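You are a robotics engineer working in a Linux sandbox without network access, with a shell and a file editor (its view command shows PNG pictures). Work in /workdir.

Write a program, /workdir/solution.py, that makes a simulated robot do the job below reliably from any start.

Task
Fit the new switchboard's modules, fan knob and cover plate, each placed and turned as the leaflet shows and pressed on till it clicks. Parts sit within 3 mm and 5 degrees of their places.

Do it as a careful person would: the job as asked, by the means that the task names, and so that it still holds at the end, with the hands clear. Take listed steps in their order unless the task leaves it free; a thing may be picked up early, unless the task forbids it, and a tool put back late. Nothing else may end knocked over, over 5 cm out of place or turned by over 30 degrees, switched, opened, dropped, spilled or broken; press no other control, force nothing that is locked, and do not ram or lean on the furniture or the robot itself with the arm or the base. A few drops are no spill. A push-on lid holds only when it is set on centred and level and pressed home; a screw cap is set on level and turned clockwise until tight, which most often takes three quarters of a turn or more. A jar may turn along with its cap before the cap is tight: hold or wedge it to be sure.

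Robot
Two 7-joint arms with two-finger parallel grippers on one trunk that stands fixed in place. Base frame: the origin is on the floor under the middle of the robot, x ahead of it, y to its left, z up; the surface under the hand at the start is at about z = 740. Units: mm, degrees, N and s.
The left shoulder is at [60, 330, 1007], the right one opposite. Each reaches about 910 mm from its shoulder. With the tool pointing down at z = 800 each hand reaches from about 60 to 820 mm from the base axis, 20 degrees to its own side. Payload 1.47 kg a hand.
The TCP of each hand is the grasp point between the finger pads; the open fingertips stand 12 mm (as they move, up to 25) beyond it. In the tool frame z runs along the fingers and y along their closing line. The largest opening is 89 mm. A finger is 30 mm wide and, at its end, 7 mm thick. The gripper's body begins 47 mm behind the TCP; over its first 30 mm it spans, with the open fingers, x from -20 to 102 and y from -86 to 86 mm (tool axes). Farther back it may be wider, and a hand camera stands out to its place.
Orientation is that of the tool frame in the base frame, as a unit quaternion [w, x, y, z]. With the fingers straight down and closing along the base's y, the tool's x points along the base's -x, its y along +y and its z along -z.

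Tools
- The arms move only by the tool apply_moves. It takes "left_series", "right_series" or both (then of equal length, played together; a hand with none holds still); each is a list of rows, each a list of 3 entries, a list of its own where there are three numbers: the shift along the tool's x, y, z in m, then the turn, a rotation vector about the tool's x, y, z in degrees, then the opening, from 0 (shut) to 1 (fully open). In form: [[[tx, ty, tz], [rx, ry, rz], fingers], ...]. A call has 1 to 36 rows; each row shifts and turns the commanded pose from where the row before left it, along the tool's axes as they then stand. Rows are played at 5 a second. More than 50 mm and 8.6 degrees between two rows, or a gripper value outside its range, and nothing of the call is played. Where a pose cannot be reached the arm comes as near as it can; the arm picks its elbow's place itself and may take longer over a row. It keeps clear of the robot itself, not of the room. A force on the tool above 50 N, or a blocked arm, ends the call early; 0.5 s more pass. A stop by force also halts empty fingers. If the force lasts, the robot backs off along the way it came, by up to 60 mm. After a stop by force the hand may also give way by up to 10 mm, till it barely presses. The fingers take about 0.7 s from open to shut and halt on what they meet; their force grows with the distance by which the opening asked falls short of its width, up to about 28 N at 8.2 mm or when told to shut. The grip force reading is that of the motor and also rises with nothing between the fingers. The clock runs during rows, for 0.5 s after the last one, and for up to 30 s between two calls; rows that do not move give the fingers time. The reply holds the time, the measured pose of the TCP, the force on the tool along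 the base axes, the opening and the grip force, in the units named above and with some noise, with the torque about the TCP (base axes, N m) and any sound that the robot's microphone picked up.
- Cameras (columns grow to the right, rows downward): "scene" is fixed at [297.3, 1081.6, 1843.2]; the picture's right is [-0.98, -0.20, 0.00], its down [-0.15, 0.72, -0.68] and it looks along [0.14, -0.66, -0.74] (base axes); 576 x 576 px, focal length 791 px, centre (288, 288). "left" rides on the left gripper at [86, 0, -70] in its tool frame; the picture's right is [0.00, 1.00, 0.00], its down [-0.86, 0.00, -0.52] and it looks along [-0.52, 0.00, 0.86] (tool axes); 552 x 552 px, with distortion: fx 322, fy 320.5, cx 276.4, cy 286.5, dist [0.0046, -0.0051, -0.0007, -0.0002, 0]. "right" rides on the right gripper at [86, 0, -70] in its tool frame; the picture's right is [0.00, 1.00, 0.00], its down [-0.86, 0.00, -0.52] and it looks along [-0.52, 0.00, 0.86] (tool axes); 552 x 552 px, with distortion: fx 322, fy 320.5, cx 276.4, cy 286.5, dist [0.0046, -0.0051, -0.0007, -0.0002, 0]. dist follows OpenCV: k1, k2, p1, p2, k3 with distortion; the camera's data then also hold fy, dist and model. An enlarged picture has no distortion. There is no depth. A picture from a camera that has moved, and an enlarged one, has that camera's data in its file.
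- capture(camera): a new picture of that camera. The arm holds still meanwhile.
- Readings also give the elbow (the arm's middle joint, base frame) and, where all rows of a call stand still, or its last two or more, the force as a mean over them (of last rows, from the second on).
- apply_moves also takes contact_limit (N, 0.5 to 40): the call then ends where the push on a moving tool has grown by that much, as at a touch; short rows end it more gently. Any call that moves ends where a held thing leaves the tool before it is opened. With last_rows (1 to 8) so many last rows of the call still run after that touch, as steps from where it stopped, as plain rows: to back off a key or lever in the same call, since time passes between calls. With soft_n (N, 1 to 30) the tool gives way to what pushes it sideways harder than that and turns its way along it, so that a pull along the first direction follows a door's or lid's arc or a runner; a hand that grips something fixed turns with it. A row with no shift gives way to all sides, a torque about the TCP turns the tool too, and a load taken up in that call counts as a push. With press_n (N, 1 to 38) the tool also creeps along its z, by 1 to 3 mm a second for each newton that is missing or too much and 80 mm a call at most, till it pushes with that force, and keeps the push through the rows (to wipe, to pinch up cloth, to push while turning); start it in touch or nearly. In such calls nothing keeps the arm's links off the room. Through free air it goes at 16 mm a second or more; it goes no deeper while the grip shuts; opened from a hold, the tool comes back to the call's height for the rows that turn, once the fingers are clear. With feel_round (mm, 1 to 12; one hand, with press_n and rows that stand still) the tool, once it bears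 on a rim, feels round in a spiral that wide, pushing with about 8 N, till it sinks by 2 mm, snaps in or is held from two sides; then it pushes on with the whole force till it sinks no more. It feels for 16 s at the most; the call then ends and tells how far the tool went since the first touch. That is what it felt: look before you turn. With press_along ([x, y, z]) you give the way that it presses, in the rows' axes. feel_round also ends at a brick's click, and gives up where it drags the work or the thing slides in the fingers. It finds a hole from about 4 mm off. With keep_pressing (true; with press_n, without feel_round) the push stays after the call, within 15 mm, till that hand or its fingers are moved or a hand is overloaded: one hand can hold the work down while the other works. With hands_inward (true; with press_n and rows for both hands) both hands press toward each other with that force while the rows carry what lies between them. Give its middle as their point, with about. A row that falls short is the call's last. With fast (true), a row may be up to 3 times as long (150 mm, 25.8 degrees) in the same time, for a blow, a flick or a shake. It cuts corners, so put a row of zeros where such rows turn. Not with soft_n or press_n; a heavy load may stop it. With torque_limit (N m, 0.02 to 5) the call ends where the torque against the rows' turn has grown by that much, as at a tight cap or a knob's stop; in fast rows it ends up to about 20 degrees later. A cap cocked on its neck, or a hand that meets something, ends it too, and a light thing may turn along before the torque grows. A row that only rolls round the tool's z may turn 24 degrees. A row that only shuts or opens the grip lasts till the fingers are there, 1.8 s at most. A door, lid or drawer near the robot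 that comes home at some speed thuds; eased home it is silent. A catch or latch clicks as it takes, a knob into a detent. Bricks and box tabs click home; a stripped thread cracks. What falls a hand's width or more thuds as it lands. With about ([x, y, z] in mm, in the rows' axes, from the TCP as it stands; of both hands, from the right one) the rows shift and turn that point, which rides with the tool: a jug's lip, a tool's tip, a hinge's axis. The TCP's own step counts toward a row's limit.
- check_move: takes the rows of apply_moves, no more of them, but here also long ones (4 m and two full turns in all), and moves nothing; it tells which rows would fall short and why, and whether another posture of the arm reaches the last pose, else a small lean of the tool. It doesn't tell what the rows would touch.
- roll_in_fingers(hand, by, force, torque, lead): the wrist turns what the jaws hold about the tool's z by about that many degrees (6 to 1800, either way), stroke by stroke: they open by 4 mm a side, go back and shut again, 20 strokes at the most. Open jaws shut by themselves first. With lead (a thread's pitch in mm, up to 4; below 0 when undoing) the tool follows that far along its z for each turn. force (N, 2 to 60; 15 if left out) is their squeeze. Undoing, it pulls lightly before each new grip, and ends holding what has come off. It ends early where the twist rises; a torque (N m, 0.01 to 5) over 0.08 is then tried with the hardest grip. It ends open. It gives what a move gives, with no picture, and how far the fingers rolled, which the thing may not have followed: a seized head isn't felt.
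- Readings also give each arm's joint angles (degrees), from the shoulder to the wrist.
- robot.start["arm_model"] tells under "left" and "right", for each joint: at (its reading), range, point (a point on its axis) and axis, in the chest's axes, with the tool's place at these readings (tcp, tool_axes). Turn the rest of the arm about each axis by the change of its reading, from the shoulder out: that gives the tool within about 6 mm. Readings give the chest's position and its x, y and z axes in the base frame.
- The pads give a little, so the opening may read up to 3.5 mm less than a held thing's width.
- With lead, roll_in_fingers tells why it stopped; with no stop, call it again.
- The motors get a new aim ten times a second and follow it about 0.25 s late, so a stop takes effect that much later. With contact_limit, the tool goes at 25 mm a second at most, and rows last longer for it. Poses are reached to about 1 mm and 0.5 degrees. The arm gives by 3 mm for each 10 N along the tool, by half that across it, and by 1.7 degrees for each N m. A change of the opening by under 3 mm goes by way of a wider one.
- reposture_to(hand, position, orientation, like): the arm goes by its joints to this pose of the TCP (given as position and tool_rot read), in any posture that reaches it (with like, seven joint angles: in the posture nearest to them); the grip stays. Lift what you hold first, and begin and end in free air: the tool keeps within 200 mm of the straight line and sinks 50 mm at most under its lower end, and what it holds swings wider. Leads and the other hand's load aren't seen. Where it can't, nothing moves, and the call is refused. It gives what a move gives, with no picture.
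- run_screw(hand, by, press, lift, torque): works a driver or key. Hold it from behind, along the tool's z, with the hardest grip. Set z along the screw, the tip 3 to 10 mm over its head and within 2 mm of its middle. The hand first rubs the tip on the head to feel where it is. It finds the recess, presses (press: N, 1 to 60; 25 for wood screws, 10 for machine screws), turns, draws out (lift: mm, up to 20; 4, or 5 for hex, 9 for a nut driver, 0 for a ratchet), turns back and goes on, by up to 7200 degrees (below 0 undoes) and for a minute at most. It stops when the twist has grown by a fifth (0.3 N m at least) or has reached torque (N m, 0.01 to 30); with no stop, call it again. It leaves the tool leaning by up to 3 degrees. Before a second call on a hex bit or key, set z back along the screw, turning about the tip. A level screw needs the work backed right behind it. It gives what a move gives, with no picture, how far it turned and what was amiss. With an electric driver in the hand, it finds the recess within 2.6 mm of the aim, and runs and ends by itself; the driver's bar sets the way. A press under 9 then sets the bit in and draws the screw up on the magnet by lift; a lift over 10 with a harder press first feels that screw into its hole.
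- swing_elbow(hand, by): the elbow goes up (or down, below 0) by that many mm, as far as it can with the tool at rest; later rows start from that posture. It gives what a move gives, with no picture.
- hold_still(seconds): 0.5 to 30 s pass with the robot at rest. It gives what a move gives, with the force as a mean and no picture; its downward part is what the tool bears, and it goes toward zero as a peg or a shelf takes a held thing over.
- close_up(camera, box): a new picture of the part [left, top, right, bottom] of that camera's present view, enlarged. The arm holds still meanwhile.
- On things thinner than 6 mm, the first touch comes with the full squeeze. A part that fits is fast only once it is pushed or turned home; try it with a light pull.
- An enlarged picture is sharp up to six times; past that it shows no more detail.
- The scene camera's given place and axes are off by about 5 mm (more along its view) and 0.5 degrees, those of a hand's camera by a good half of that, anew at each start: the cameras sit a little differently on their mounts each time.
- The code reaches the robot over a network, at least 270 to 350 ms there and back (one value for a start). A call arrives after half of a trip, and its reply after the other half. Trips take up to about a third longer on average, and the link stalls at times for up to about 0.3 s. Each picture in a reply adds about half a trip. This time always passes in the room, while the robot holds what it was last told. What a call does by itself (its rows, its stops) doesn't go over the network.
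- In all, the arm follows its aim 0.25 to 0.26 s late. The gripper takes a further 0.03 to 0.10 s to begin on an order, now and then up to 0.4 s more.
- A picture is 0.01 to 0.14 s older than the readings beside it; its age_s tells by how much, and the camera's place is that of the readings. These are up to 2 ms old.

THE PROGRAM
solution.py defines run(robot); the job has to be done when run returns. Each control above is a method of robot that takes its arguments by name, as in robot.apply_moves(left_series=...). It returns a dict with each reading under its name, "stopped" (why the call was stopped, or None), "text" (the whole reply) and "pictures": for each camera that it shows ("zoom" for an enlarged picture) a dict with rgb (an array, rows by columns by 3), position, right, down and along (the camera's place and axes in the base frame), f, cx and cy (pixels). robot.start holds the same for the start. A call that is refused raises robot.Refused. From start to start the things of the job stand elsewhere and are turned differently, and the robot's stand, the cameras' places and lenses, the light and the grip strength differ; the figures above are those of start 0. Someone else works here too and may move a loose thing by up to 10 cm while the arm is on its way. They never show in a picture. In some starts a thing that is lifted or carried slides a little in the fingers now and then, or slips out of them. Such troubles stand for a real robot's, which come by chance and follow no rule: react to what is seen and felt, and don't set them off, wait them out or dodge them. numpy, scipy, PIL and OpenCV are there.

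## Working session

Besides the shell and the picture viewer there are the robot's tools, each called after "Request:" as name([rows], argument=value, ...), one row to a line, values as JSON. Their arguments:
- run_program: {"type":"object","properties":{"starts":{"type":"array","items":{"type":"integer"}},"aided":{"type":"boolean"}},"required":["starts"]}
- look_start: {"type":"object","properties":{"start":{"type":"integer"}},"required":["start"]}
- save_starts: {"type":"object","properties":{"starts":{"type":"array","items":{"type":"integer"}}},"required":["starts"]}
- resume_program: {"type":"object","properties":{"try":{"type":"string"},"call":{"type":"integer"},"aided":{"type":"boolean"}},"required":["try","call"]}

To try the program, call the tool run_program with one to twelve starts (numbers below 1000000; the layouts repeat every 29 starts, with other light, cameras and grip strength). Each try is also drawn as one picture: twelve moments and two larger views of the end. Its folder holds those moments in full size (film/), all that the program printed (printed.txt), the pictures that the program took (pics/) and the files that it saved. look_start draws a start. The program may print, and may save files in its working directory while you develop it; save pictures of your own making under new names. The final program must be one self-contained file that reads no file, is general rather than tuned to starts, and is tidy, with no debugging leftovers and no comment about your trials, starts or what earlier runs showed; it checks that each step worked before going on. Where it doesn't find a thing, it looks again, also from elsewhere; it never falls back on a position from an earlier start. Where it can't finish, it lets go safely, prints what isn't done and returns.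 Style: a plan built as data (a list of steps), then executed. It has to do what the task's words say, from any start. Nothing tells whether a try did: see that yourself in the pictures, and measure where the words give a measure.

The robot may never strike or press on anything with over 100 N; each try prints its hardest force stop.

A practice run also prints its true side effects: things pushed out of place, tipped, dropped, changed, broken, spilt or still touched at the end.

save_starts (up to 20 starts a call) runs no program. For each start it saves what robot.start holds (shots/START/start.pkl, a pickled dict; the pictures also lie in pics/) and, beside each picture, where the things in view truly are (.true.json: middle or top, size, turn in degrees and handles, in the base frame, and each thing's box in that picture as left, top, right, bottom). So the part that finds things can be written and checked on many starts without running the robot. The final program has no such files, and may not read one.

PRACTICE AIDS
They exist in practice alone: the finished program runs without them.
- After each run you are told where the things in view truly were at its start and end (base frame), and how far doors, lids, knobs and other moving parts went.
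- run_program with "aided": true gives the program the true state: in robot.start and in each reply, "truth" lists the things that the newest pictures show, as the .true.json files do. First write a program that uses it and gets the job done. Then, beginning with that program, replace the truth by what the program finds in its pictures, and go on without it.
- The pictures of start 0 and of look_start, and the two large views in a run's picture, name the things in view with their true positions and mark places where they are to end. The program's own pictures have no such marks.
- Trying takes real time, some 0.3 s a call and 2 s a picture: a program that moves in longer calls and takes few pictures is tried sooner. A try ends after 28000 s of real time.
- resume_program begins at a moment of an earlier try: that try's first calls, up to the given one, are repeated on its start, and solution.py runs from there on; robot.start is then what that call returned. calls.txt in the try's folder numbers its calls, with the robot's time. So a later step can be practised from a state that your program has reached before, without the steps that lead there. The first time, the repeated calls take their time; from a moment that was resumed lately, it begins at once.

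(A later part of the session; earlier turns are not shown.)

View /workdir/runs/030_start300/film.png

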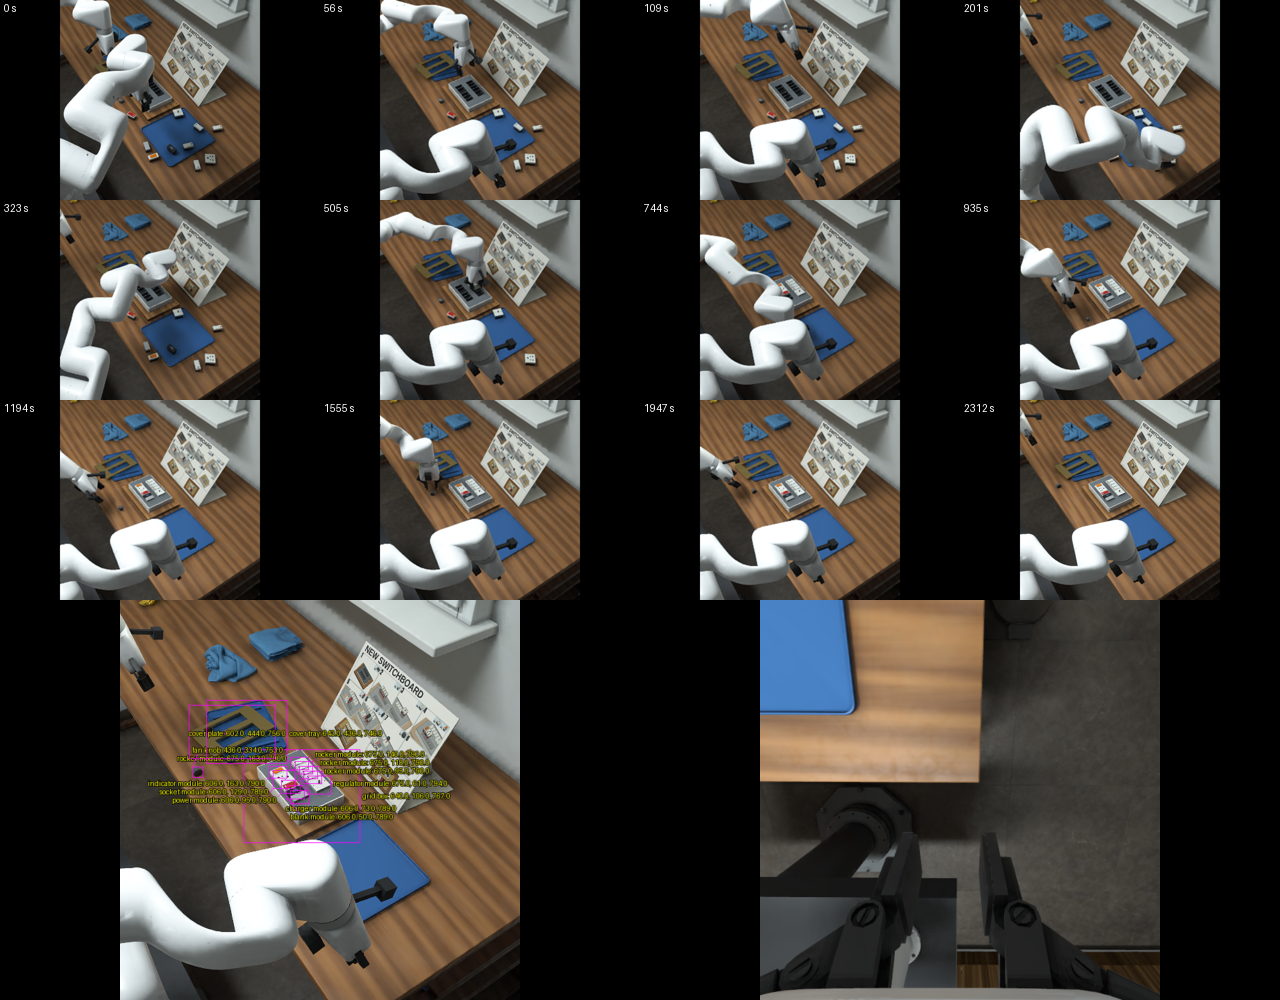

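```bash
cd /workdir && sed -n 262,460p runs/030_start300/printed.txt | cut -c1-230
```

```text
375  847.7    move r stop to [605.9  72.7 814.   -0.3   0. ] off [-0.7  0.3 17.4 -0.  -0.1] F [-0.5 -0.3  0.6] gap 0.0 heard: snap 
376  850.4    move r stop to [605.9  72.7 811.   -0.3   0. ] off [ 0.2  0.6 16.8 -0.2  0.2] F [-0.2 -1.6  0.7] gap 0.0  
377  851.7    pressed charger above -0.2 {'snap': 1}
377  851.7 STEP 10 knob
380  858.2  plan knob [492.6 162.2 740. ] y55.4 t0.0 left w26 pick [493. 162. 768.  70.   0.] place [675.  61. 832. -75.   0.] seat d8 [-21. -37.  -4. 145.   4.  58. -26.]
383  862.9   identify p64 [493. 162. 740.] knob [492.4 162.3 740.4] y55.5 t0.0 knob w217 sh0.75 sup0.78  | err [-0.6  0.3  0.9] y0.5 tilt0
384  869.1    move l ok to [492.4 162.3 768.4  70.5   0. ] off [-0.5  0.1 -0.7 -0.1 -0. ] F [ 0.2 -0.4  0.4] gap 40.9  
385  870.6    grip 0 gap 25.5 
386  872.5 BOXSHIFT [-79.   7.   0.]
388  879.7    move l stop to [683.8 140.6 872.8 -73.8   0. ] off [-103.6   23.3  -15.9    0.1    0.1] F [-1.   0.3  0.5] gap 0.2  ['stopped in row 29 (left hand): the held thing left the tool; the commanded pose is now the measure
389  880.9   LOOK FOR knob [580.2 163.9 867.9]
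392  884.2   box p65 [640.2 107.  795.6] y-90.2 t0.3 sup0.95  | err [0.1 1.1 1.6] y-0.2 tilt0
396  891.8   box p67 [640.2 106.6 794.3] y-90.2 t0.3 sup0.94  | err [0.1 0.7 0.3] y-0.2 tilt0
400  905.5   identify p69 [462.  29. 740.] None [456.7  26.2 739.8] y-96.2 t0.0 knob w-11 sh0.31 sup0.36  | err [-2.3  0.2 -5.7] y-168.2 tilt87
409  925.3   examine [70, 71, 72] knob [466.3  24.4 753.1] y78.4 t86.4 knob w107 sh0.74 sup0.80  | err [ 0.  -0.1  0.5] y6.4 tilt87
Trying again: the knob slipped from the fingers.
412  938.6  plan knob [466.3  24.4 753.1] y78.4 t86.4 left w26 pick [456.  27. 771. -12.  -0.] place [464. 111. 771. -90.  -3.] RELAY d8 [-18. -38.  -7. 145.   2.  58. -25.]
415  977.4    move l ok to [455.6  26.6 770.7 -11.6  -0. ] off [0.5 0.7 2.1 0.1 0. ] F [ 0.5  0.2 -0.2] gap 40.6  
416  978.7    grip 0 gap 26.2 
420  985.7    move l ok to [464.1 110.1 789.  -90.   -3.4] off [-0.7 -1.4 -0.8 -0.  -0.1] F [-0.1 -0.9 -0.7] gap 26.2  
421  988.4    move l ok to [464.1 110.1 771.  -90.   -3.4] off [-0.3 -0.1  1.9 -0.1  0.2] F [ 1.1 -0.5 -0.7] gap 26.2  
422  989.8    grip 32 gap 31.6 
423  990.9   LOOK FOR knob [464.  111.6 754.1]
427  994.3   identify p74 [466. 107. 740.] None [465.1 106.7 739.8] y170.6 t0.0 knob w-45 sh0.26 sup0.36  | err [-0.9 -0.3 -5.7] y176.6 tilt87
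436 1013.3   examine [75, 76, 77] knob [466.7 100.1 751.2] y-65.4 t85.6 knob w108 sh0.52 sup0.71  | err [ 0.2  0.6 -1.3] y-59.4 tilt87
437 1013.3  plan knob [466.7 100.1 751.2] y-65.4 t85.6 left w26 pick [466. 111. 769. -86.   0.] place [463. 189. 771.  60.   0.] RELAY d8 [ -4. -19.  36. 155.  26.  23. -19.]
440 1050.6    move l ok to [466.  111.1 769.  -86.4   0. ] off [-0.8  1.  -1.7 -0.1 -0. ] F [ 0.2  0.5 -0.5] gap 40.9  
441 1051.9    grip 0 gap 26.0 
445 1061.0    move l ok to [462.  187.7 784.9  60.    0.4] off [ 0.1 -1.  -1.1 -0.  -0.1] F [-1.3  0.  -0.1] gap 26.0  
446 1064.2    move l stop to [462.  187.7 766.9  60.    0.4] off [-0.  -0.6 -0.4 -0.2 -0.1] F [-0.8 -0.9 -0.1] gap 26.0  
447 1065.5    grip 32 gap 32.3 
448 1066.6   LOOK FOR knob [462.2 188.9 753.6]
452 1070.4   identify p79 [466. 193. 740.] None [465.6 191.9 739.7] y-30.2 t0.0 knob w29 sh0.37 sup0.53  | err [-0.4  0.9 -5.8] y-173.2 tilt87
461 1089.4   examine [80, 81, 82] knob [469.9 198.3 753. ] y58.8 t87.2 knob w118 sh0.64 sup0.86  | err [0.1 0.8 0.4] y-84.2 tilt87
462 1089.4  plan knob [469.9 198.3 753. ] y58.8 t87.2 left w26 pick [464. 189. 771.  60.   0.] place [462. 105. 771.  60.  -1.] RELAY d8 [ 13. -24.   7. 162.   7.  23.  -5.]
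465 1127.2    move l ok to [464.3 188.8 770.6  59.5   0. ] off [ 0.3  1.5 -0.2 -0.   0.1] F [0.3 0.2 0. ] gap 40.8  
466 1128.8    grip 0 gap 25.5 
470 1134.4    move l ok to [463.1 106.4 786.6  60.   -1.2] off [-0.5 -0.1  0.9  0.  -0.1] F [0.1 0.4 0.3] gap 25.5  
471 1137.4    move l stop to [463.1 106.4 768.6  60.   -1.2] off [-0.5 -0.4  1.5 -0.  -0.1] F [ 0.3 -0.7 -0.3] gap 25.5  
472 1138.7    grip 32 gap 32.5 
473 1139.8   LOOK FOR knob [462.2 104.9 753.6]
477 1144.0   identify p84 [462. 109. 740.] None [461.5 107.7 739.8] y-29.8 t0.0 knob w32 sh0.34 sup0.52  | err [-0.5 -0.3 -5.7] y-172.8 tilt87
486 1163.1   examine [85, 86, 87] knob [466.3 114.9 753.4] y149.6 t86.5 knob w122 sh0.63 sup0.86  | err [0.5 0.5 0.8] y6.6 tilt87
487 1163.1  plan knob [466.3 114.9 753.4] y149.6 t86.5 left w26 pick [461. 105. 771.  60.  -0.] place [464.  27. 771. -90.  -4.] RELAY d8 [ 22. -21.  -2. 174. -28.  -9.  20.]
490 1201.5    move l ok to [460.7 105.4 771.   59.6  -0. ] off [ 0.7  0.6 -0.3 -0.2 -0.1] F [-1.1  0.2  0. ] gap 41.3  
491 1203.0    grip 0 gap 25.8 
495 1212.4    move l ok to [463.9  25.7 786.6 -90.   -3.5] off [-0.  -1.2  1.  -0.1  0.1] F [-0.2 -0.8 -0.2] gap 25.8  
496 1215.3    move l stop to [463.9  25.7 768.6 -90.   -3.5] off [-1.1  0.6  2.6 -0.1  0.1] F [0.1 0.3 0.4] gap 25.8  
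497 1216.6    grip 32 gap 32.4 
498 1217.7   LOOK FOR knob [464.   27.6 754.1]
502 1220.8   identify p89 [463.  25. 740.] None [461.   25.8 739.8] y177.7 t0.0 knob w-94 sh0.23 sup0.16  | err [-2.  -0.2 -5.7] y-175.3 tilt87
503 1220.8   identify p90 [534. 129. 740.] None [550.9 111.3 739.7] y131.0 t0.0 indicator w-248 sh-0.17 sup0.08  | err [-55.1 -51.7 -34.3] y41.0 tilt0
505 1231.4    wound left [-136.   65.  133.  141.  -46.   79.   16.]
506 1236.2    unwound left [ -7. -39. -16. 145.  -5.  59. -19.]
515 1252.6   examine [91, 92, 93] knob [463.   18.4 751.4] y-74.8 t86.1 knob w97 sh0.47 sup0.75  | err [-0.4 -0.1 -1. ] y-67.8 tilt87
517 1265.1    wound left [ 46. -69. -48. 142. -49.  81.  19.]
518 1267.3    unwound left [ -8. -40. -16. 146.  -5.  58. -19.]
519 1267.3  plan knob [463.   18.4 751.4] y-74.8 t86.1 left w26 pick [462.  29. 769. -86.  -0.] place [434. 105. 771.  60.  -0.] RELAY d8 [ -8. -40. -16. 146.  -5.  58. -19.]
522 1306.3    move l ok to [462.4  29.4 769.2 -86.5  -0. ] off [ 1.3  0.1  0.7 -0.   0. ] F [-0.7  0.4 -0.3] gap 41.7  
523 1307.8    grip 0 gap 26.1 
527 1316.8    move l ok to [434.4 104.7 787.2  60.   -0.1] off [ 0.  -0.2  1.1 -0.1 -0.1] F [ 0.4  0.2 -0.5] gap 26.1  
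528 1319.7    move l ok to [434.4 104.7 769.2  60.   -0.1] off [-0.4  0.7  0.1 -0.1 -0.1] F [ 0.2  0.2 -0.3] gap 26.1  
529 1321.0    grip 32 gap 32.8 
530 1322.0   LOOK FOR knob [434.2 104.9 753.6]
534 1326.2   identify p95 [434. 110. 740.] None [432.8 108.8 739.8] y-28.4 t0.0 knob w32 sh0.32 sup0.54  | err [-1.2 -0.2 -5.7] y-171.4 tilt87
543 1345.1   examine [96, 97, 98] knob [430.6 103.9 751.8] y-111.2 t86.2 knob w107 sh0.63 sup0.82  | err [ 0.3  1.5 -0.7] y105.8 tilt87
544 1345.1  plan knob [430.6 103.9 751.8] y-111.2 t86.2 left w26 pick [ 436.  114.  770. -119.    0.] place [490.  49. 771.  60.  -0.] RELAY d8 [ 50. -24. -22. 160. -20.  23.  14.]
547 1383.5    move l ok to [ 435.9  113.5  769.5 -118.9    0. ] off [ 0.5 -0.1 -0.6  0.1 -0.1] F [-0.1  0.3  0.1] gap 41.2  
548 1384.9    grip 0 gap 26.0 
552 1395.3    move l ok to [490.2  48.7 786.   60.   -0.2] off [-0.   1.1 -0.9 -0.1 -0. ] F [ 0.3  0.3 -0.2] gap 25.5  
553 1398.3    move l stop to [490.2  48.7 768.   60.   -0.2] off [-0.1 -0.5  0.6 -0.1 -0. ] F [-0.5  0.   0. ] gap 25.5  
554 1399.6    grip 32 gap 32.3 
555 1400.6   LOOK FOR knob [490.2  48.9 753.6]
559 1405.0   identify p100 [492.  53. 740.] None [491.4  52.8 739.8] y139.3 t0.0 knob w12 sh0.37 sup0.49  | err [-0.6  0.8 -5.7] y177.3 tilt87
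561 1412.1    wound left [ 126.   40. -158.  143.   25.   64.  -45.]
562 1416.7    unwound left [ -7. -39. -16. 145.  -5.  59. -18.]
571 1432.0   examine [101, 102, 103] knob [487.9  46.2 753.3] y149.0 t87.0 knob w140 sh0.53 sup0.89  | err [-0.3  0.6  0.7] y-173.0 tilt87
573 1445.2    wound left [-153.   51.  140.  143.  -31.   67.    4.]
574 1450.5    unwound left [ -7. -38. -16. 145.  -5.  59. -19.]
575 1450.5  plan knob [487.9  46.2 753.3] y149.0 t87.0 left w26 pick [494.  56. 771.  59.   0.] place [492. 134. 771. -90.   4.] RELAY d8 [ -7. -38. -16. 145.  -5.  59. -19.]
578 1472.5    move l ok to [493.5  55.6 770.8  59.    0. ] off [ 0.7  1.7 -0.9 -0.   0.2] F [ 0.4  0.4 -0.6] gap 41.6  
579 1473.9    grip 0 gap 25.8 
Trying again: the knob has turned in the fingers.
584 1482.6    move l stop to [492.1 131.6 812.3 -90.    4. ] off [-0.4  0.5  0.1  0.   0.1] F [0.7 0.1 0.4] gap 0.1  ['stopped in row 1 (left hand): the held thing left the tool; the commanded pose is now the measured one', [-31.7
585 1483.8   LOOK FOR knob [491.7 132.1 823.4]
589 1487.2   identify p105 [477. 234. 740.] None [475.5 238.6 739.9] y143.0 t0.0 knob w-70 sh0.05 sup0.28  | err [-0.5  4.6 -5.6] y171.0 tilt87
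598 1507.3   examine [106, 107, 108] knob [471.9 228.1 753. ] y150.0 t86.8 knob w135 sh0.42 sup0.89  | err [-0.4  0.6  0.5] y178.0 tilt87
600 1519.4    wound left [-55. -40.  23. 143.  26.  65. -45.]
601 1521.5    unwound left [ -7. -38. -16. 144.  -5.  59. -19.]
602 1521.5  plan knob [471.9 228.1 753. ] y150.0 t86.8 left w26 pick [477. 238. 771.  60.   0.] place [435. 162. 771. -90.   4.] RELAY d8 [ -7. -38. -16. 144.  -5.  59. -19.]
605 1558.4    move l ok to [477.4 237.6 770.6  60.    0. ] off [ 0.7  0.9  0.1  0.  -0.1] F [ 0.5 -0.8 -0.5] gap 41.4  
606 1559.9    grip 0 gap 26.2 
610 1569.3    move l ok to [435.4 160.4 787.3 -89.9   3.8] off [-0.8  0.4  0.6 -0.3 -0.3] F [ 0.4  0.3 -0.1] gap 26.2  
611 1572.3    move l stop to [435.4 160.4 769.3 -89.9   3.8] off [ 0.6 -0.6  2.   0.1  0.2] F [ 0.3 -0.6 -0.2] gap 26.2  
612 1574.0    grip 32 gap 32.5 
613 1575.1   LOOK FOR knob [436.  160.4 754.1]
617 1578.5   identify p110 [435. 164. 740.] None [435.2 163.  739.7] y1.7 t0.0 knob w-35 sh0.28 sup0.43  | err [-0.8  0.  -5.8] y179.7 tilt87
626 1597.8   examine [111, 112, 113] knob [435.4 170.9 752.9] y-177.7 t85.7 knob w139 sh0.58 sup0.87  | err [-0.3  0.4  0.5] y0.3 tilt87
629 1632.0  plan knob [435.4 170.9 752.9] y-177.7 t85.7 right w26 pick [436. 160. 771.  92.   0.] place [433.  81. 771. -30.  -3.] RELAY d8 [  8. -42. -27. 144. -16.  60.  -9.]
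632 1640.0    move r ok to [435.8 159.9 770.7  92.3   0. ] off [-0.4 -0.  -0.3  0.2 -0. ] F [-0.5  0.2 -0.4] gap 41.2  
633 1642.0    grip 0 gap 26.0 
637 1650.4    move r ok to [433.   81.2 787.1 -30.1  -2.7] off [-0.7 -0.8 -0.9 -0.2  0.1] F [0.  0.2 1.2] gap 26.0  
638 1653.4    move r stop to [433.   81.2 769.1 -30.1  -2.7] off [ 0.1 -0.6  1.8 -0.2  0.1] F [-1.  -1.   0.5] gap 26.0  
639 1654.6    grip 32 gap 32.5 
640 1655.8   LOOK FOR knob [432.9  81.8 754.1]
642 1660.0    wound right [ 37. -60. -45. 143. -41.  74.  12.]
643 1661.9    unwound right [ -7. -40. -16. 146.  -5.  59. -19.]
647 1665.7   identify p115 [436.  80. 740.] None [432.4  78.3 739.8] y-118.4 t0.0 knob w-8 sh0.23 sup0.30  | err [-2.6 -1.7 -5.7] y-177.4 tilt87
656 1685.4   examine [116, 117, 118] knob [429.4  83.5 753.6] y59.1 t86.5 knob w125 sh0.71 sup0.79  | err [ 0.8 -0.3  1.1] y0.1 tilt87
657 1685.4  plan knob [429.4  83.5 753.6] y59.1 t86.5 left w26 pick [439.  78. 771. -31.   0.] place [492. 133. 771. -90.   3.] RELAY d8 [ 35. -23.   2. 176.  12.  -8.  -8.]
660 1722.1    move l ok to [438.8  77.9 771.3 -30.9   0. ] off [ 0.8 -0.5  1.9  0.2  0.2] F [0.3 0.1 0.5] gap 40.9  
661 1723.4    grip 0 gap 26.2 
665 1730.6    move l ok to [491.7 132.7 788.9 -90.    3.5] off [-1.   0.2  0.2  0.1  0.2] F [-0.3  0.6 -1.2] gap 26.2  
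666 1733.5    move l stop to [491.7 132.7 770.9 -90.    3.5] off [-0.1  0.5  2.2  0.1 -0.2] F [-0.8  0.3  0.6] gap 26.2  
667 1734.7    grip 32 gap 32.6 
668 1736.0   LOOK FOR knob [492.  132.4 754.1]
672 1739.3   identify p120 [492. 136. 740.] None [490.8 135.7 739.8] y171.7 t0.0 knob w-44 sh0.28 sup0.36  | err [-1.2 -0.3 -5.7] y170.7 tilt87
681 1758.4   examine [121, 122, 123] knob [491.6 141.7 752.2] y1.1 t82.3 knob w109 sh0.66 sup0.71  | err [-0.2 -1.8  0.2] y0.1 tilt87
683 1792.0    wound left [ 21. -48. -36. 144. -26.  64.   0.]
684 1793.8    unwound left [ -7. -39. -15. 145.  -5.  58. -18.]
685 1793.8  plan knob [491.6 141.7 752.2] y1.1 t82.3 right w26 pick [492. 131. 771.  91.  -0.] place [436. 188. 771.  90.   1.] RELAY d8 [ -7. -40. -16. 146.  -5.  59. -19.]
688 1803.2    move r ok to [491.8 130.8 770.6  91.1  -0. ] off [-1.8 -1.8  0.4  0.1 -0. ] F [-0.5 -0.5  0.3] gap 41.6  
689 1804.7    grip 0 gap 26.5 
693 1810.2    move r ok to [435.5 186.6 787.2  90.    0.7] off [ 0.9 -0.9  0.9 -0.1 -0.1] F [-0.1  0.4  0.5] gap 26.1  
694 1812.8    move r ok to [435.5 186.6 769.2  90.    0.7] off [ 0.2  1.3  0.7 -0.1 -0.2] F [0.7 0.2 0.3] gap 26.1  
695 1814.1    grip 32 gap 32.2 
696 1815.4   LOOK FOR knob [436.  188.4 754.1]
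702 1824.0   identify p125 [436. 194. 740.] None [435.  193.8 739.8] y172.2 t0.0 knob w-70 sh0.26 sup0.37  | err [-1.  -0.2 -5.7] y173.2 tilt92
711 1843.2   examine [126, 127, 128] knob [436.  201.8 754.3] y179.9 t86.4 knob w93 sh0.60 sup0.68  | err [0.  0.3 1.8] y-179.1 tilt92
712 1843.2  plan knob [436.  201.8 754.3] y179.9 t86.4 left w26 pick [436. 191. 772. -90.   0.] place [492. 245. 771. -90.   3.] RELAY d8 [  4. -33.  19. 166.  22.  26. -15.]
715 1881.6    move l ok to [436.  190.8 772.  -90.1   0. ] off [-1.  -0.8  0.1  0.  -0.1] F [0.1 0.  0.3] gap 41.3  
716 1883.0    grip 0 gap 26.0 
720 1888.3    move l ok to [491.9 244.8 787.2 -90.    3.4] off [ 0.9 -0.9  1.  -0.2 -0.1] F [-0.1  0.2  0. ] gap 26.0  
721 1890.9    move l stop to [491.9 244.8 769.2 -90.    3.4] off [-0.7 -0.1  3.1  0.3 -0.1] F [ 0.7 -0.2  0.5] gap 26.0  
722 1892.2    grip 32 gap 31.5 
723 1893.4   LOOK FOR knob [492.  244.4 754.1]
727 1897.1   identify p130 [490. 245. 740.] None [488.8 244.5 739.8] y171.8 t0.0 knob w-53 sh0.26 sup0.36  | err [-1.2 -1.5 -5.7] y168.8 tilt87
736 1916.0   examine [131, 132, 133] knob [489.7 251.8 752.8] y90.2 t85.5 knob w101 sh0.61 sup0.76  | err [-0.3 -1.6  0.4] y87.2 tilt87
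737 1916.0  plan knob [489.7 251.8 752.8] y90.2 t85.5 left w26 pick [490. 241. 771. -90.  -0.] place [ 462.  161.  771. -120.   -0.] RELAY d8 [ 10. -26.  -2. 178.  -8.  -7.   5.]
740 1954.3    move l ok to [489.7 240.9 770.7 -89.9  -0. ] off [ 0.6 -0.3  0.3  0.1 -0. ] F [-0.7  0.3 -0.5] gap 41.6  
741 1955.6    grip 0 gap 25.7 
745 1961.3    move l ok to [ 461.9  160.4  786.9 -120.    -0.5] off [0.  0.  0.2 0.1 0. ] F [ 0.4 -0.8  0.2] gap 25.7  
746 1964.2    move l stop to [ 461.9  160.4  768.9 -120.    -0.5] off [-0.7  0.5  1.2  0.1  0. ] F [ 0.   0.3 -0.7] gap 25.7  
747 1965.6    grip 32 gap 32.3 
748 1966.6   LOOK FOR knob [462.2 160.9 753.6]
752 1971.0   identify p135 [464. 165. 740.] None [463.7 165.2 739.8] y140.8 t0.0 knob w-11 sh0.33 sup0.41  | err [-1.3  0.2 -5.7] y169.8 tilt87
761 1989.9   examine [136, 137, 138] knob [460.7 158.7 753. ] y-29.9 t87.0 knob w153 sh0.54 sup0.92  | err [-0.5  0.2  0.4] y-0.9 tilt87
762 1989.9  plan knob [460.7 158.7 753. ] y-29.9 t87.0 left w26 pick [ 466.  168.  771. -120.    0.] place [464. 250. 771. -90.  -4.] RELAY d8 [ 42. -24. -23. 160. -20.  23.  14.]
765 2028.5    move l ok to [ 466.2  168.2  770.6 -119.9    0. ] off [-0.4  0.5  0.8 -0.2 -0.2] F [-0.5  0.3  0. ] gap 41.6  
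766 2030.5    grip 0 gap 26.1 
770 2036.0    move l ok to [463.6 250.6 788.  -90.1  -4. ] off [-0.5  0.4  0.9  0.1  0.1] F [-0.9  0.3 -0.8] gap 25.4  
771 2038.7    move l ok to [463.6 250.6 770.  -90.1  -4. ] off [-0.2  0.8  0.7  0.1  0.1] F [-1.1 -0.1  0.3] gap 25.4  
772 2040.0    grip 32 gap 32.4 
773 2041.2   LOOK FOR knob [464.  251.6 754.1]
777 2045.1   identify p140 [461. 249. 740.] None [460.1 248.7 739.8] y179.3 t0.0 knob w-68 sh0.24 sup0.31  | err [-1.9 -1.3 -5.7] y177.3 tilt87
786 2064.1   examine [141, 142, 143] knob [461.8 242.3 753. ] y-178.5 t87.5 knob w149 sh0.53 sup0.89  | err [-0.4 -0.2  0.3] y179.5 tilt87
787 2064.1  plan knob [461.8 242.3 753. ] y-178.5 t87.5 left w26 pick [462. 253. 770. -89.   0.] place [436. 330. 771.  90.  -5.] RELAY d8 [ 35. -32. -28. 164. -30.  27.  22.]
790 2102.2    move l ok to [461.6 253.3 770.4 -88.5   0. ] off [ 0.9 -0.6  0.1 -0.3  0.1] F [ 0.  -0.6  0.6] gap 40.6  
791 2103.7    grip 0 gap 25.8 
795 2113.9    move l ok to [436.2 330.5 787.2  89.9  -4.5] off [ 0.1  0.4  0.1  0.1 -0. ] F [0.5 0.3 0.6] gap 25.8  
796 2117.0    move l stop to [436.2 330.5 769.2  89.9  -4.5] off [-0.4 -0.8  1.4  0.1 -0. ] F [-0.1  0.   0.6] gap 25.8  
797 2118.3    grip 32 gap 32.3 
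798 2119.4   LOOK FOR knob [436.  328.4 754.1]
802 2123.5   identify p145 [433. 333. 740.] None [433.7 332.4 739.8] y1.2 t0.0 knob w-40 sh0.29 sup0.40  | err [-0.3  0.4 -5.7] y-179.8 tilt87
804 2130.3    wound left [ 125.   41. -158.  144.   26.   64.  -45.]
805 2134.5    unwound left [ -7. -39. -16. 145.  -5.  59. -18.]
814 2150.9   examine [146, 147, 148] knob [434.3 339.7 752.8] y-179.8 t86.4 knob w127 sh0.57 sup0.87  | err [0.3 0.2 0.3] y-0.8 tilt87
815 2150.9  plan knob [434.3 339.7 752.8] y-179.8 t86.4 left w26 pick [434. 329. 770.  90.  -0.] place [436. 251. 771. -90.  -3.] RELAY d8 [-10. -40.  13. 171.  16.  29. -11.]
818 2189.1    move l ok to [434.3 328.8 770.5  90.2  -0. ] off [-0.1  0.5 -0.2 -0.1  0. ] F [ 0.2  0.5 -1.7] gap 41.7  
819 2190.6    grip 0 gap 25.9 
823 2200.7    move l ok to [435.8 250.1 786.9 -90.   -3.4] off [ 0.  -1.2  0.8  0.1  0. ] F [0.3 0.3 0.8] gap 25.5  
824 2203.6    move l stop to [435.8 250.1 768.9 -90.   -3.4] off [-0.6  1.   1.7  0.1  0. ] F [-0.1 -0.3 -0.1] gap 25.5  
825 2204.9    grip 32 gap 32.4 
826 2206.0   LOOK FOR knob [436.  251.6 754.1]
830 2209.9   identify p150 [435. 249. 740.] None [433.9 248.1 739.8] y169.3 t0.0 knob w-48 sh0.25 sup0.33  | err [-1.1 -0.9 -5.7] y169.3 tilt87
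839 2229.5   examine [151, 152, 153] knob [435.2 241.7 753.3] y-0.3 t87.3 knob w151 sh0.49 sup0.93  | err [0.3 0.2 0.6] y-0.3 tilt87
840 2229.5  plan knob [435.2 241.7 753.3] y-0.3 t87.3 left w26 pick [435. 253. 771. -90.   0.] place [436. 334. 771. -90.  -4.] RELAY d8 [  3. -37.  11. 169.  14.  27.  -9.]
843 2267.5    move l ok to [435.3 252.6 770.8 -90.3   0. ] off [ 0.2 -0.3 -0.2  0.1  0.1] F [0.1 0.  1.3] gap 41.3  
844 2268.8    grip 0 gap 25.8 
848 2274.4    move l ok to [435.8 334.1 787.  -90.1  -4.3] off [-0.2  1.3  0.3 -0.2 -0.3] F [ 0.5 -0.1 -0.7] gap 25.8  
849 2277.4    move l stop to [435.8 334.1 769.  -90.1  -4.3] off [-0.3  0.6  1.6 -0.   0.1] F [0.3 0.5 0.3] gap 25.8  
850 2278.7    grip 32 gap 32.4 
851 2279.8   LOOK FOR knob [436.  335.6 754.1]
855 2284.0   identify p155 [435. 333. 740.] None [433.9 332.8 739.8] y177.4 t0.0 knob w-70 sh0.25 sup0.24  | err [-2.1 -1.2 -5.7] y177.4 tilt87
864 2303.0   examine [156, 157, 158] knob [435.3 340.2 754. ] y178.4 t87.1 knob w97 sh0.57 sup0.77  | err [-0.9 -1.3  1.4] y178.4 tilt87
Stopped: the knob could not be fitted.
Not fitted: knob, cover.
......................................................................................................................................................................................................................................
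......................................................................................................................................................................................................................................
......................................................................................................................................................................................................................................
real 4132 s, cpu 1159 s, 158 pictures
```

```bash
cd /workdir && cat src/g_planning.py src/e_bench.py
```

```text
# ---------------------------------------------------------------- planning moves

HOVER, SPARE_OPENING, RELEASE = 42.0, 15.0, 6.0
# How far below a thing's waist the fingertips go (the deeper, the more it may slide), and how they lean.
DEPTHS, LEANS = (8, 4), (0, -12, 12, 24, 35, 45)
TIPPING_DEPTHS, TIPPING_LEANS = (8, 4, 1), (-30, -24, -12, 0, 15, 30, 45, 52, 57, 62)
LEAN_RANGE = (-36, 66)
SLANT = 0.42   # the steepest slope of a line along which level fingers can still close
ON_AN_EDGE = [(12, 0), (-12, 0), (0, 12), (0, -12)]   # from these tilts a part drops back upright


def route(hand, start, end, points, obstacles, allowed=lambda aim: True):
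    """Waypoints from start to end that keep these points of the tool clear, or None."""
    margin = min(12, clearance(start, points, obstacles) - 1, clearance(end, points, obstacles) - 1)
    spare = min(8, hand.spare_reach(start) - 1, hand.spare_reach(end) - 1)
    for lift, hub_reach in itertools.product((0, 30, 60, 110, 180, 260), (None, 620, 540, 460)):
        level = min(start[2], end[2]) + lift
        first, last = [raised(aim, max(level - aim[2], 0)) for aim in (start, end)]
        waypoints = [first, last, end]
        if hub_reach:
            hub = hand.shoulder + hub_reach * heading_vector(hand.bearing((start + end) / 2))
            hub[0], hub[2] = max(hub[0], 420), (first[2] + last[2]) / 2
            waypoints[1:1] = [np.r_[hub, aim[3:]] for aim in (start, end)]
        aims = [aim for a, b in zip([start] + waypoints, waypoints) for aim in between(a, b, 20, 10)]
        if (all(hand.spare_reach(aim) > spare and allowed(aim) for aim in aims)
                and all(clearance(aim, points, obstacles) > margin for aim in aims)):
            return [b for a, b in zip([start] + waypoints, waypoints) if not np.allclose(a, b)] or [end]
    return None


def aim_with(point_of_tool, point, heading, lean):
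    """The aim that brings a point of the tool to a point in the room."""
    return np.r_[point - carry(tool_pose((0, 0, 0, heading, lean)), point_of_tool), heading, lean]


def viewpoints(hand, point, distance, obstacles, swings=(0, -30, 30, -60, 60), leans=(20, 35, 50)):
    """Aims from which the hand's camera sees a point past the fingers, the most direct ones first."""
    sight = CAMERA_ON_TOOL[:3, 3] + distance * np.array([-math.sin(math.radians(20)), 0, math.cos(math.radians(20))])
    for lean, swing in itertools.product(leans, swings):
        aim = hand.unwound(aim_with(sight, point, hand.bearing(point) + swing, lean))
        if hand.comfortable(aim, 25) and clearance(aim, hand_points(FULL_OPENING), obstacles) > 20:
            yield aim


def stretch(hand, aim):
    """How awkward it is for the arm to come down to an aim; infinite if it cannot."""
    if not (hand.comfortable(aim, 8) and hand.comfortable(raised(aim, HOVER), 8) and LEAN_RANGE[0] < aim[4] < LEAN_RANGE[1]):
        return math.inf
    return abs(aim[4]) / 15 + max(0, 35 - hand.spare_reach(aim)) / 15 + max(0, abs(hand.twist(aim)) - 100) / 25


def crowding(aim, gap, obstacles):
    room = clearance(aim, hand_points(round(gap)), obstacles)
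    return 4 / room if room > 1.4 else math.inf


@dataclass
class Grip:
    hand: Hand
    kind: str
    width: float
    held: np.ndarray   # the thing's pose in the tool's frame

    def aim_for(self, at):
        """The aim at which the thing has this pose."""
        return self.hand.unwound(Hand.aim_of(at @ inverse(self.held), 0))

    def suits(self, at):
        """Can the hand hold the thing tilted like this, with its closing line level?"""
        return abs((at @ inverse(self.held))[2, 1]) < SLANT and LEAN_RANGE[0] < self.aim_for(at)[4] < LEAN_RANGE[1]

    def points(self):
        load = np.concatenate([skin(solid, 12) for solid in KINDS[self.kind].bulk])
        return np.concatenate([hand_points(round(self.width)), carry(self.held, load)])


def pinches(thing):
    """(point, line, width) for the places where fingers can close on a thing. One that lies face down is taken by its foot."""
    kind, face_down = KINDS[thing.kind], thing.pose[2, 2] < -0.5
    point = carry(thing.pose, (0, 0, 4.5)) if face_down else thing.middle
    for angle in range(0, 360, 15 if thing.kind == "knob" else 90):
        width = np.ptp(kind.bulk[0].corners @ heading_vector(angle)) if face_down else kind.widths[angle // 90 % 2]
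        yield point, thing.pose[:3, :3] @ heading_vector(angle), width
    height = corners_of(kind.bulk)[:, 2].max()
    for side in (-1, 1):
        yield carry(thing.pose, (0, 0, height / 2)) + (0, 0, 4), side * thing.pose[:3, 2], height


def grips(hands, thing, obstacles):
    """The ways to take a thing as it lies, each with its cost."""
    for point, line, width in pinches(thing):
        if width is None or abs(line[2]) > SLANT:
            continue
        for lean, depth in itertools.product(*((TIPPING_LEANS, TIPPING_DEPTHS) if thing.astray else (LEANS, DEPTHS))):
            pad = (-0.2 * np.clip(lean, -45, 45), 0, fingertip(width) - depth)
            aim = aim_with(pad, point, math.degrees(math.atan2(line[0], -line[1])), lean)
            costs = [stretch(hand, aim) + (max(DEPTHS) - depth) / 4 + 10 * abs(line[2]) for hand in hands]
            crowded = crowding(aim, width + SPARE_OPENING, obstacles) if min(costs) < math.inf else math.inf
            for hand, cost in zip(hands, costs):
                if cost + crowded < math.inf:
                    yield cost + crowded, Grip(hand, thing.kind, width, inverse(tool_pose(aim)) @ thing.pose)


def release_height(grip, seat, obstacles):
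    """How far above its seat a part is when the fingers can go no lower; None if that is too high."""
    aim, (least, most) = grip.aim_for(seat), KINDS[grip.kind].let_go
    points = hand_points(round(grip.width + RELEASE))
    return next((height for height in range(least, most + 1) if clearance(raised(aim, height), points, obstacles) > 1.2), None)


def seating_cost(grip, seat, obstacles):
    cost = stretch(grip.hand, grip.aim_for(seat))
    height = release_height(grip, seat, obstacles) if cost < math.inf else None
    return math.inf if height is None else cost + 0.15 * (height - KINDS[grip.kind].let_go[0])


def ways_to_seat(hands, thing, step, bench):
    """(cost, grip, seat) for each way to carry a thing straight to its seat."""
    obstacles, others = bench.obstacles(), bench.obstacles(without=thing)
    ways = [(cost + seating_cost(grip, seat, others) + 0.5 * grip.hand.parked, grip, seat)
            for cost, grip in grips(hands, thing, obstacles) for seat in bench.seats(step)]
    return [way for way in ways if way[0] < math.inf]


def ways_to_set_down(options, thing, bench, tilts, onward):
    """(grip, pose) for setting a thing on a free spot, best first; onward(pose) is the cost of going on from there."""
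    others, ways = bench.obstacles(without=thing), []
    spots = sorted(bench.free_spots(without=thing), key=lambda spot: np.linalg.norm(spot - bench.box[:3, 3] + (150, 0, 0)))
    for rest in resting_poses(thing.kind, tilts):
        suited = [(cost, grip) for cost, grip in options if grip.suits(rest)][:8]
        for spot, yaw in itertools.product(spots[:60], range(0, 360, 30)) if suited else ():
            at, way = pose(spot, yaw) @ rest, np.linalg.norm(spot - thing.middle)
            further = min(onward(at), 15) + way / 400 + 3 * (way < 80)
            ways += [(cost + stretch(grip.hand, grip.aim_for(at)) + further, grip, at) for cost, grip in suited]
    for _, grip, at in sorted((way for way in ways if way[0] < math.inf), key=lambda way: way[0]):
        load = corners_of(placed(KINDS[thing.kind].bulk, pose((0, 0, 4)) @ at))
        if (crowding(grip.aim_for(at), grip.width + RELEASE, others) < 2
                and min(solid.distances(load).min() for solid in others) > 2):
            yield grip, at


def onward_cost(hands, thing, step, bench):
    """A function that tells the cost of carrying a thing to its seat from a pose on the table."""
    others = bench.obstacles(without=thing)
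    options = [(cost + seating_cost(grip, seat, others), grip) for seat in bench.seats(step)
               for cost, grip in grips(hands, Thing(thing.kind, seat @ pose((0, 0, 25))), others)]
    options = sorted(options, key=lambda option: option[0])[:6]
    return lambda at: min([cost + stretch(grip.hand, grip.aim_for(at)) for cost, grip in options], default=math.inf)


def righting_cost(hands, at):
    """How awkward it is to take a tipped part in such a way that it can be stood up."""
    facing = math.degrees(math.atan2(at[1, 2], at[0, 2]))
    return min(stretch(hand, np.r_[at[:3, 3], facing, -24]) for hand in hands)


def ways_to_carry(hands, things, step, bench):
    """(thing, grip, pose, whether that is its seat): straight to the seat, else to a spot from which it is easier.

    The last resort is to move what stands close to the things out of the way.
    """
    ways = [(cost, thing, grip, seat) for thing in things if not thing.astray
            for cost, grip, seat in ways_to_seat(hands, thing, step, bench)]
    for _, thing, grip, seat in sorted(ways, key=lambda way: way[0])[:16]:
        yield thing, grip, seat, True
    gaps = {other: min(np.linalg.norm(other.middle - thing.middle) for thing in things) for other in bench.things}
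    for thing in sorted((other for other in gaps if gaps[other] < 75), key=lambda other: (gaps[other], other.astray)):
        options = sorted(grips(hands, thing, bench.obstacles()), key=lambda option: option[0])
        onward = onward_cost(hands, thing, step, bench) if thing in things else lambda at: 0
        righting = functools.partial(righting_cost, hands)
        stages = [(UPRIGHT, onward), (ON_AN_EDGE, onward), (ON_A_SIDE, righting), (FACE_DOWN, righting)]
        for tilts, cost in stages if thing.astray else stages[:1]:
            for grip, at in itertools.islice(ways_to_set_down(options, thing, bench, tilts, cost), 30):
                yield thing, grip, at, False


def ways_to_press(hands, step, bench, obstacles):
    """(cost, hand, aim, opening) for the ways to set the fingertips on a seated part."""
    opening = 0 if step.kind != "regulator" else 31 if step in bench.done else 17   # astride its knob or its shaft
    top = carry(bench.box, np.add(step.place, (0, 0, KINDS[step.kind].top)))
    ways = []
    for hand, swing, lean in itertools.product(hands, range(0, 360, 15), (0, 15, 25, 35, 45)):
        aim = hand.unwound(aim_with((-14 if lean else 0, 0, fingertip(opening)), top, yaw_of(bench.box) + swing, lean))
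        cost = stretch(hand, aim) + abs(aim[3] - hand.aim[3]) / 90 + np.linalg.norm(aim[:3] - hand.aim[:3]) / 100
        if cost < math.inf:
            ways.append((cost + crowding(raised(aim, 0.7), opening, obstacles), hand, aim, opening))
    return sorted((way for way in ways if way[0] < math.inf), key=lambda way: way[0])


# ---------------------------------------------------------------- what stands where, and ways round it

TABLE_HEIGHT = 740.0
MAP_CENTRE, MAP_CELLS, MAP_CELL = np.array([300.0, 0, 0]), 190, 4
HAND_BODY = [block(46, 96, -77, -43), block(80, 124, -200, -68), block(72, 64, -125, -52, x=76), block(124, 124, -320, -200)]


def skin(solid, step):
    """Points all over a block."""
    low, high = solid.corners.min(axis=0), solid.corners.max(axis=0)
    ticks = [np.linspace(a, b, math.ceil((b - a) / step) + 1) for a, b in zip(low, high)]
    grid = np.array(list(itertools.product(*ticks)))
    return grid[(np.isclose(grid, low) | np.isclose(grid, high)).any(axis=1)]


@functools.lru_cache(maxsize=None)
def hand_points(gap):
    fingers = finger_solids(gap)
    return np.concatenate([skin(solid, step) for solid, step in zip(fingers + HAND_BODY, (5, 10, 15) * 2 + (20, 20, 20, 40))])


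def clearance(aim, points, obstacles):
    points = carry(tool_pose(aim), points)
    return min(solid.distances(points).min() for solid in obstacles)


@dataclass(eq=False)
class Thing:
    kind: str
    pose: np.ndarray
    astray: bool = False   # it is tipped over or lies on the box, and has to be stood on the table first

    @property
    def middle(self):
        return carry(self.pose, (0, 0, KINDS[self.kind].waist))


class Bench:
    """What is known of the table and the things on it."""

    def __init__(self):
        self.table, self.box, self.leaflet = TABLE_HEIGHT, None, None
        self.things, self.trays, self.done = [], [], []
        self.wood, self.blue = np.zeros((2, 2 * MAP_CELLS + 1, 2 * MAP_CELLS + 1), np.uint8)
        self.edge = None

    def missing(self):
        """The kinds of which fewer are known than are still to be fitted."""
        return list(self.wanted() - Counter(thing.kind for thing in self.things))

    def wanted(self):
        return Counter(step.kind for step in PLAN if step not in self.done)

    def add(self, thing):
        self.things = [other for other in self.things if np.linalg.norm(other.middle - thing.middle) > 15] + [thing]

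    def seats(self, step):
        return [self.box @ pose(step.place, turn) for turn in KINDS[step.kind].turns]

    def in_mouth(self, step):
        """The thing that sits in this step's place and has only to be pressed, or None."""
        for thing, seat in itertools.product(self.things, self.seats(step)):
            centred = (abs(carry(inverse(seat), thing.pose[:3, 3])) < (3.5, 3.5, 18)).all()
            square = apart(seat, thing.pose)[1] < 6 or (step.kind == "knob" and thing.pose[2, 2] > 0.99)
            if thing.kind == step.kind and centred and square and not thing.astray:
                return thing
        return None

    def map_ground(self, picture):
        """Notes where the picture shows the bare table and the blue trays."""
        ground = picture.from_above(picture.ground, MAP_CENTRE + (0, 0, self.table), MAP_CELLS, MAP_CELL)[0]
        for layer, seen in ((self.wood, ground[..., 0]), (self.blue, ground[..., 1])):
            layer |= cv2.morphologyEx((seen > 0.7).astype(np.uint8), cv2.MORPH_OPEN, np.ones((5, 5), np.uint8))
        patches = [patch for patch in patches_of(self.wood) if cv2.contourArea(patch) > 20000]
        self.edge = cv2.convexHull(np.concatenate(patches)) if patches else None
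        closed = cv2.morphologyEx(self.blue * self.top(inset=0), cv2.MORPH_CLOSE, np.ones((9, 9), np.uint8))
        self.trays = [cv2.convexHull(patch) for patch in patches_of(closed) if cv2.contourArea(patch) > 8000]

    def top(self, inset):
        """The cells of the map that lie this far within the table's edge."""
        cells = np.zeros_like(self.wood)
        if self.edge is not None:
            cv2.fillConvexPoly(cells, np.int32((self.edge - MAP_CENTRE[:2]) / MAP_CELL + MAP_CELLS), 1)
        return cv2.erode(cells, np.ones((2 * round(inset / MAP_CELL) + 1,) * 2, np.uint8))

    def over_table(self, point):
        return self.edge is None or depth_in(self.edge, point) > 5

    def on_box(self, point):
        return self.box is not None and (abs(carry(inverse(self.box), point)[:2]) < (112, 73)).all()

    def floor(self, point):
        """The height at which a part would stand at this point."""
        if self.on_box(point):
            return self.box[2, 3]
        return self.table + TRAY_FLOOR * any(depth_in(tray, point) > 0 for tray in self.trays)

    def standing(self, without=None):
        """What stands on the table, without one loose thing or fitted part."""
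        solids = [] if self.leaflet is None else [LEAFLET.moved(self.leaflet @ pose((0, -12, 0)))]
        if self.box is not None:
            solids += placed([BOX_ARROW] + box_shape([step for step in self.done if step is not without]), self.box)
        for thing in self.things:
            if thing is not without:
                solids += placed(KINDS[thing.kind].bulk, thing.pose)
        return [solid for solid in solids if not solid.flat]

    def obstacles(self, without=None):
        solids = [block(4000, 4000, 0, self.table)] + self.standing(without)
        if self.box is not None:
            solids.append(BOX_BASE.moved(self.box))
        for middle, (width, length), yaw in map(cv2.minAreaRect, self.trays):
            rims = [block(7, length, 0, TRAY_RIM, x=side * (width / 2 - 3)) for side in (-1, 1)]
            rims += [block(width, 7, 0, TRAY_RIM, y=side * (length / 2 - 3)) for side in (-1, 1)]
            solids += placed([block(width, length, 0, TRAY_FLOOR)] + rims, pose((*middle, self.table), yaw))
        return solids

    def free_spots(self, without):
        """Level places with room round them, on the table and in the trays."""
        level = [solid for solid in self.obstacles(without) if solid.corners[:, 2].max() > self.table + TRAY_FLOOR + 1]
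        seen = cv2.erode((self.wood | self.blue) * self.top(inset=20), np.ones((9, 9), np.uint8))
        points = level_grid(MAP_CENTRE + (0, 0, self.table + 8), MAP_CELLS, MAP_CELL)[::7, ::7][seen[::7, ::7] > 0]
        room = np.min([solid.distances(points) for solid in level + self.shadows(without)], axis=0)
        return [np.r_[point[:2], self.floor(point)] for point in points[room > 42]]

    def shadows(self, without):
        """The room under things that overhang the table."""
        solids = [solid for thing in self.things if thing is not without for solid in placed(KINDS[thing.kind].bulk, thing.pose)]
        return [Solid(solid.corners[:, :2], 0, solid.corners[:, 2].max(), None) for solid in solids]


def depth_in(outline, point):
    return cv2.pointPolygonTest(outline, (float(point[0]), float(point[1])), True)


def patches_of(layer):
    """The outlines of a map's patches, in mm."""
    outlines = cv2.findContours(layer, cv2.RETR_EXTERNAL, cv2.CHAIN_APPROX_SIMPLE)[0]
    return [np.float32((outline[:, 0] - MAP_CELLS) * MAP_CELL + MAP_CENTRE[:2]) for outline in outlines]
```

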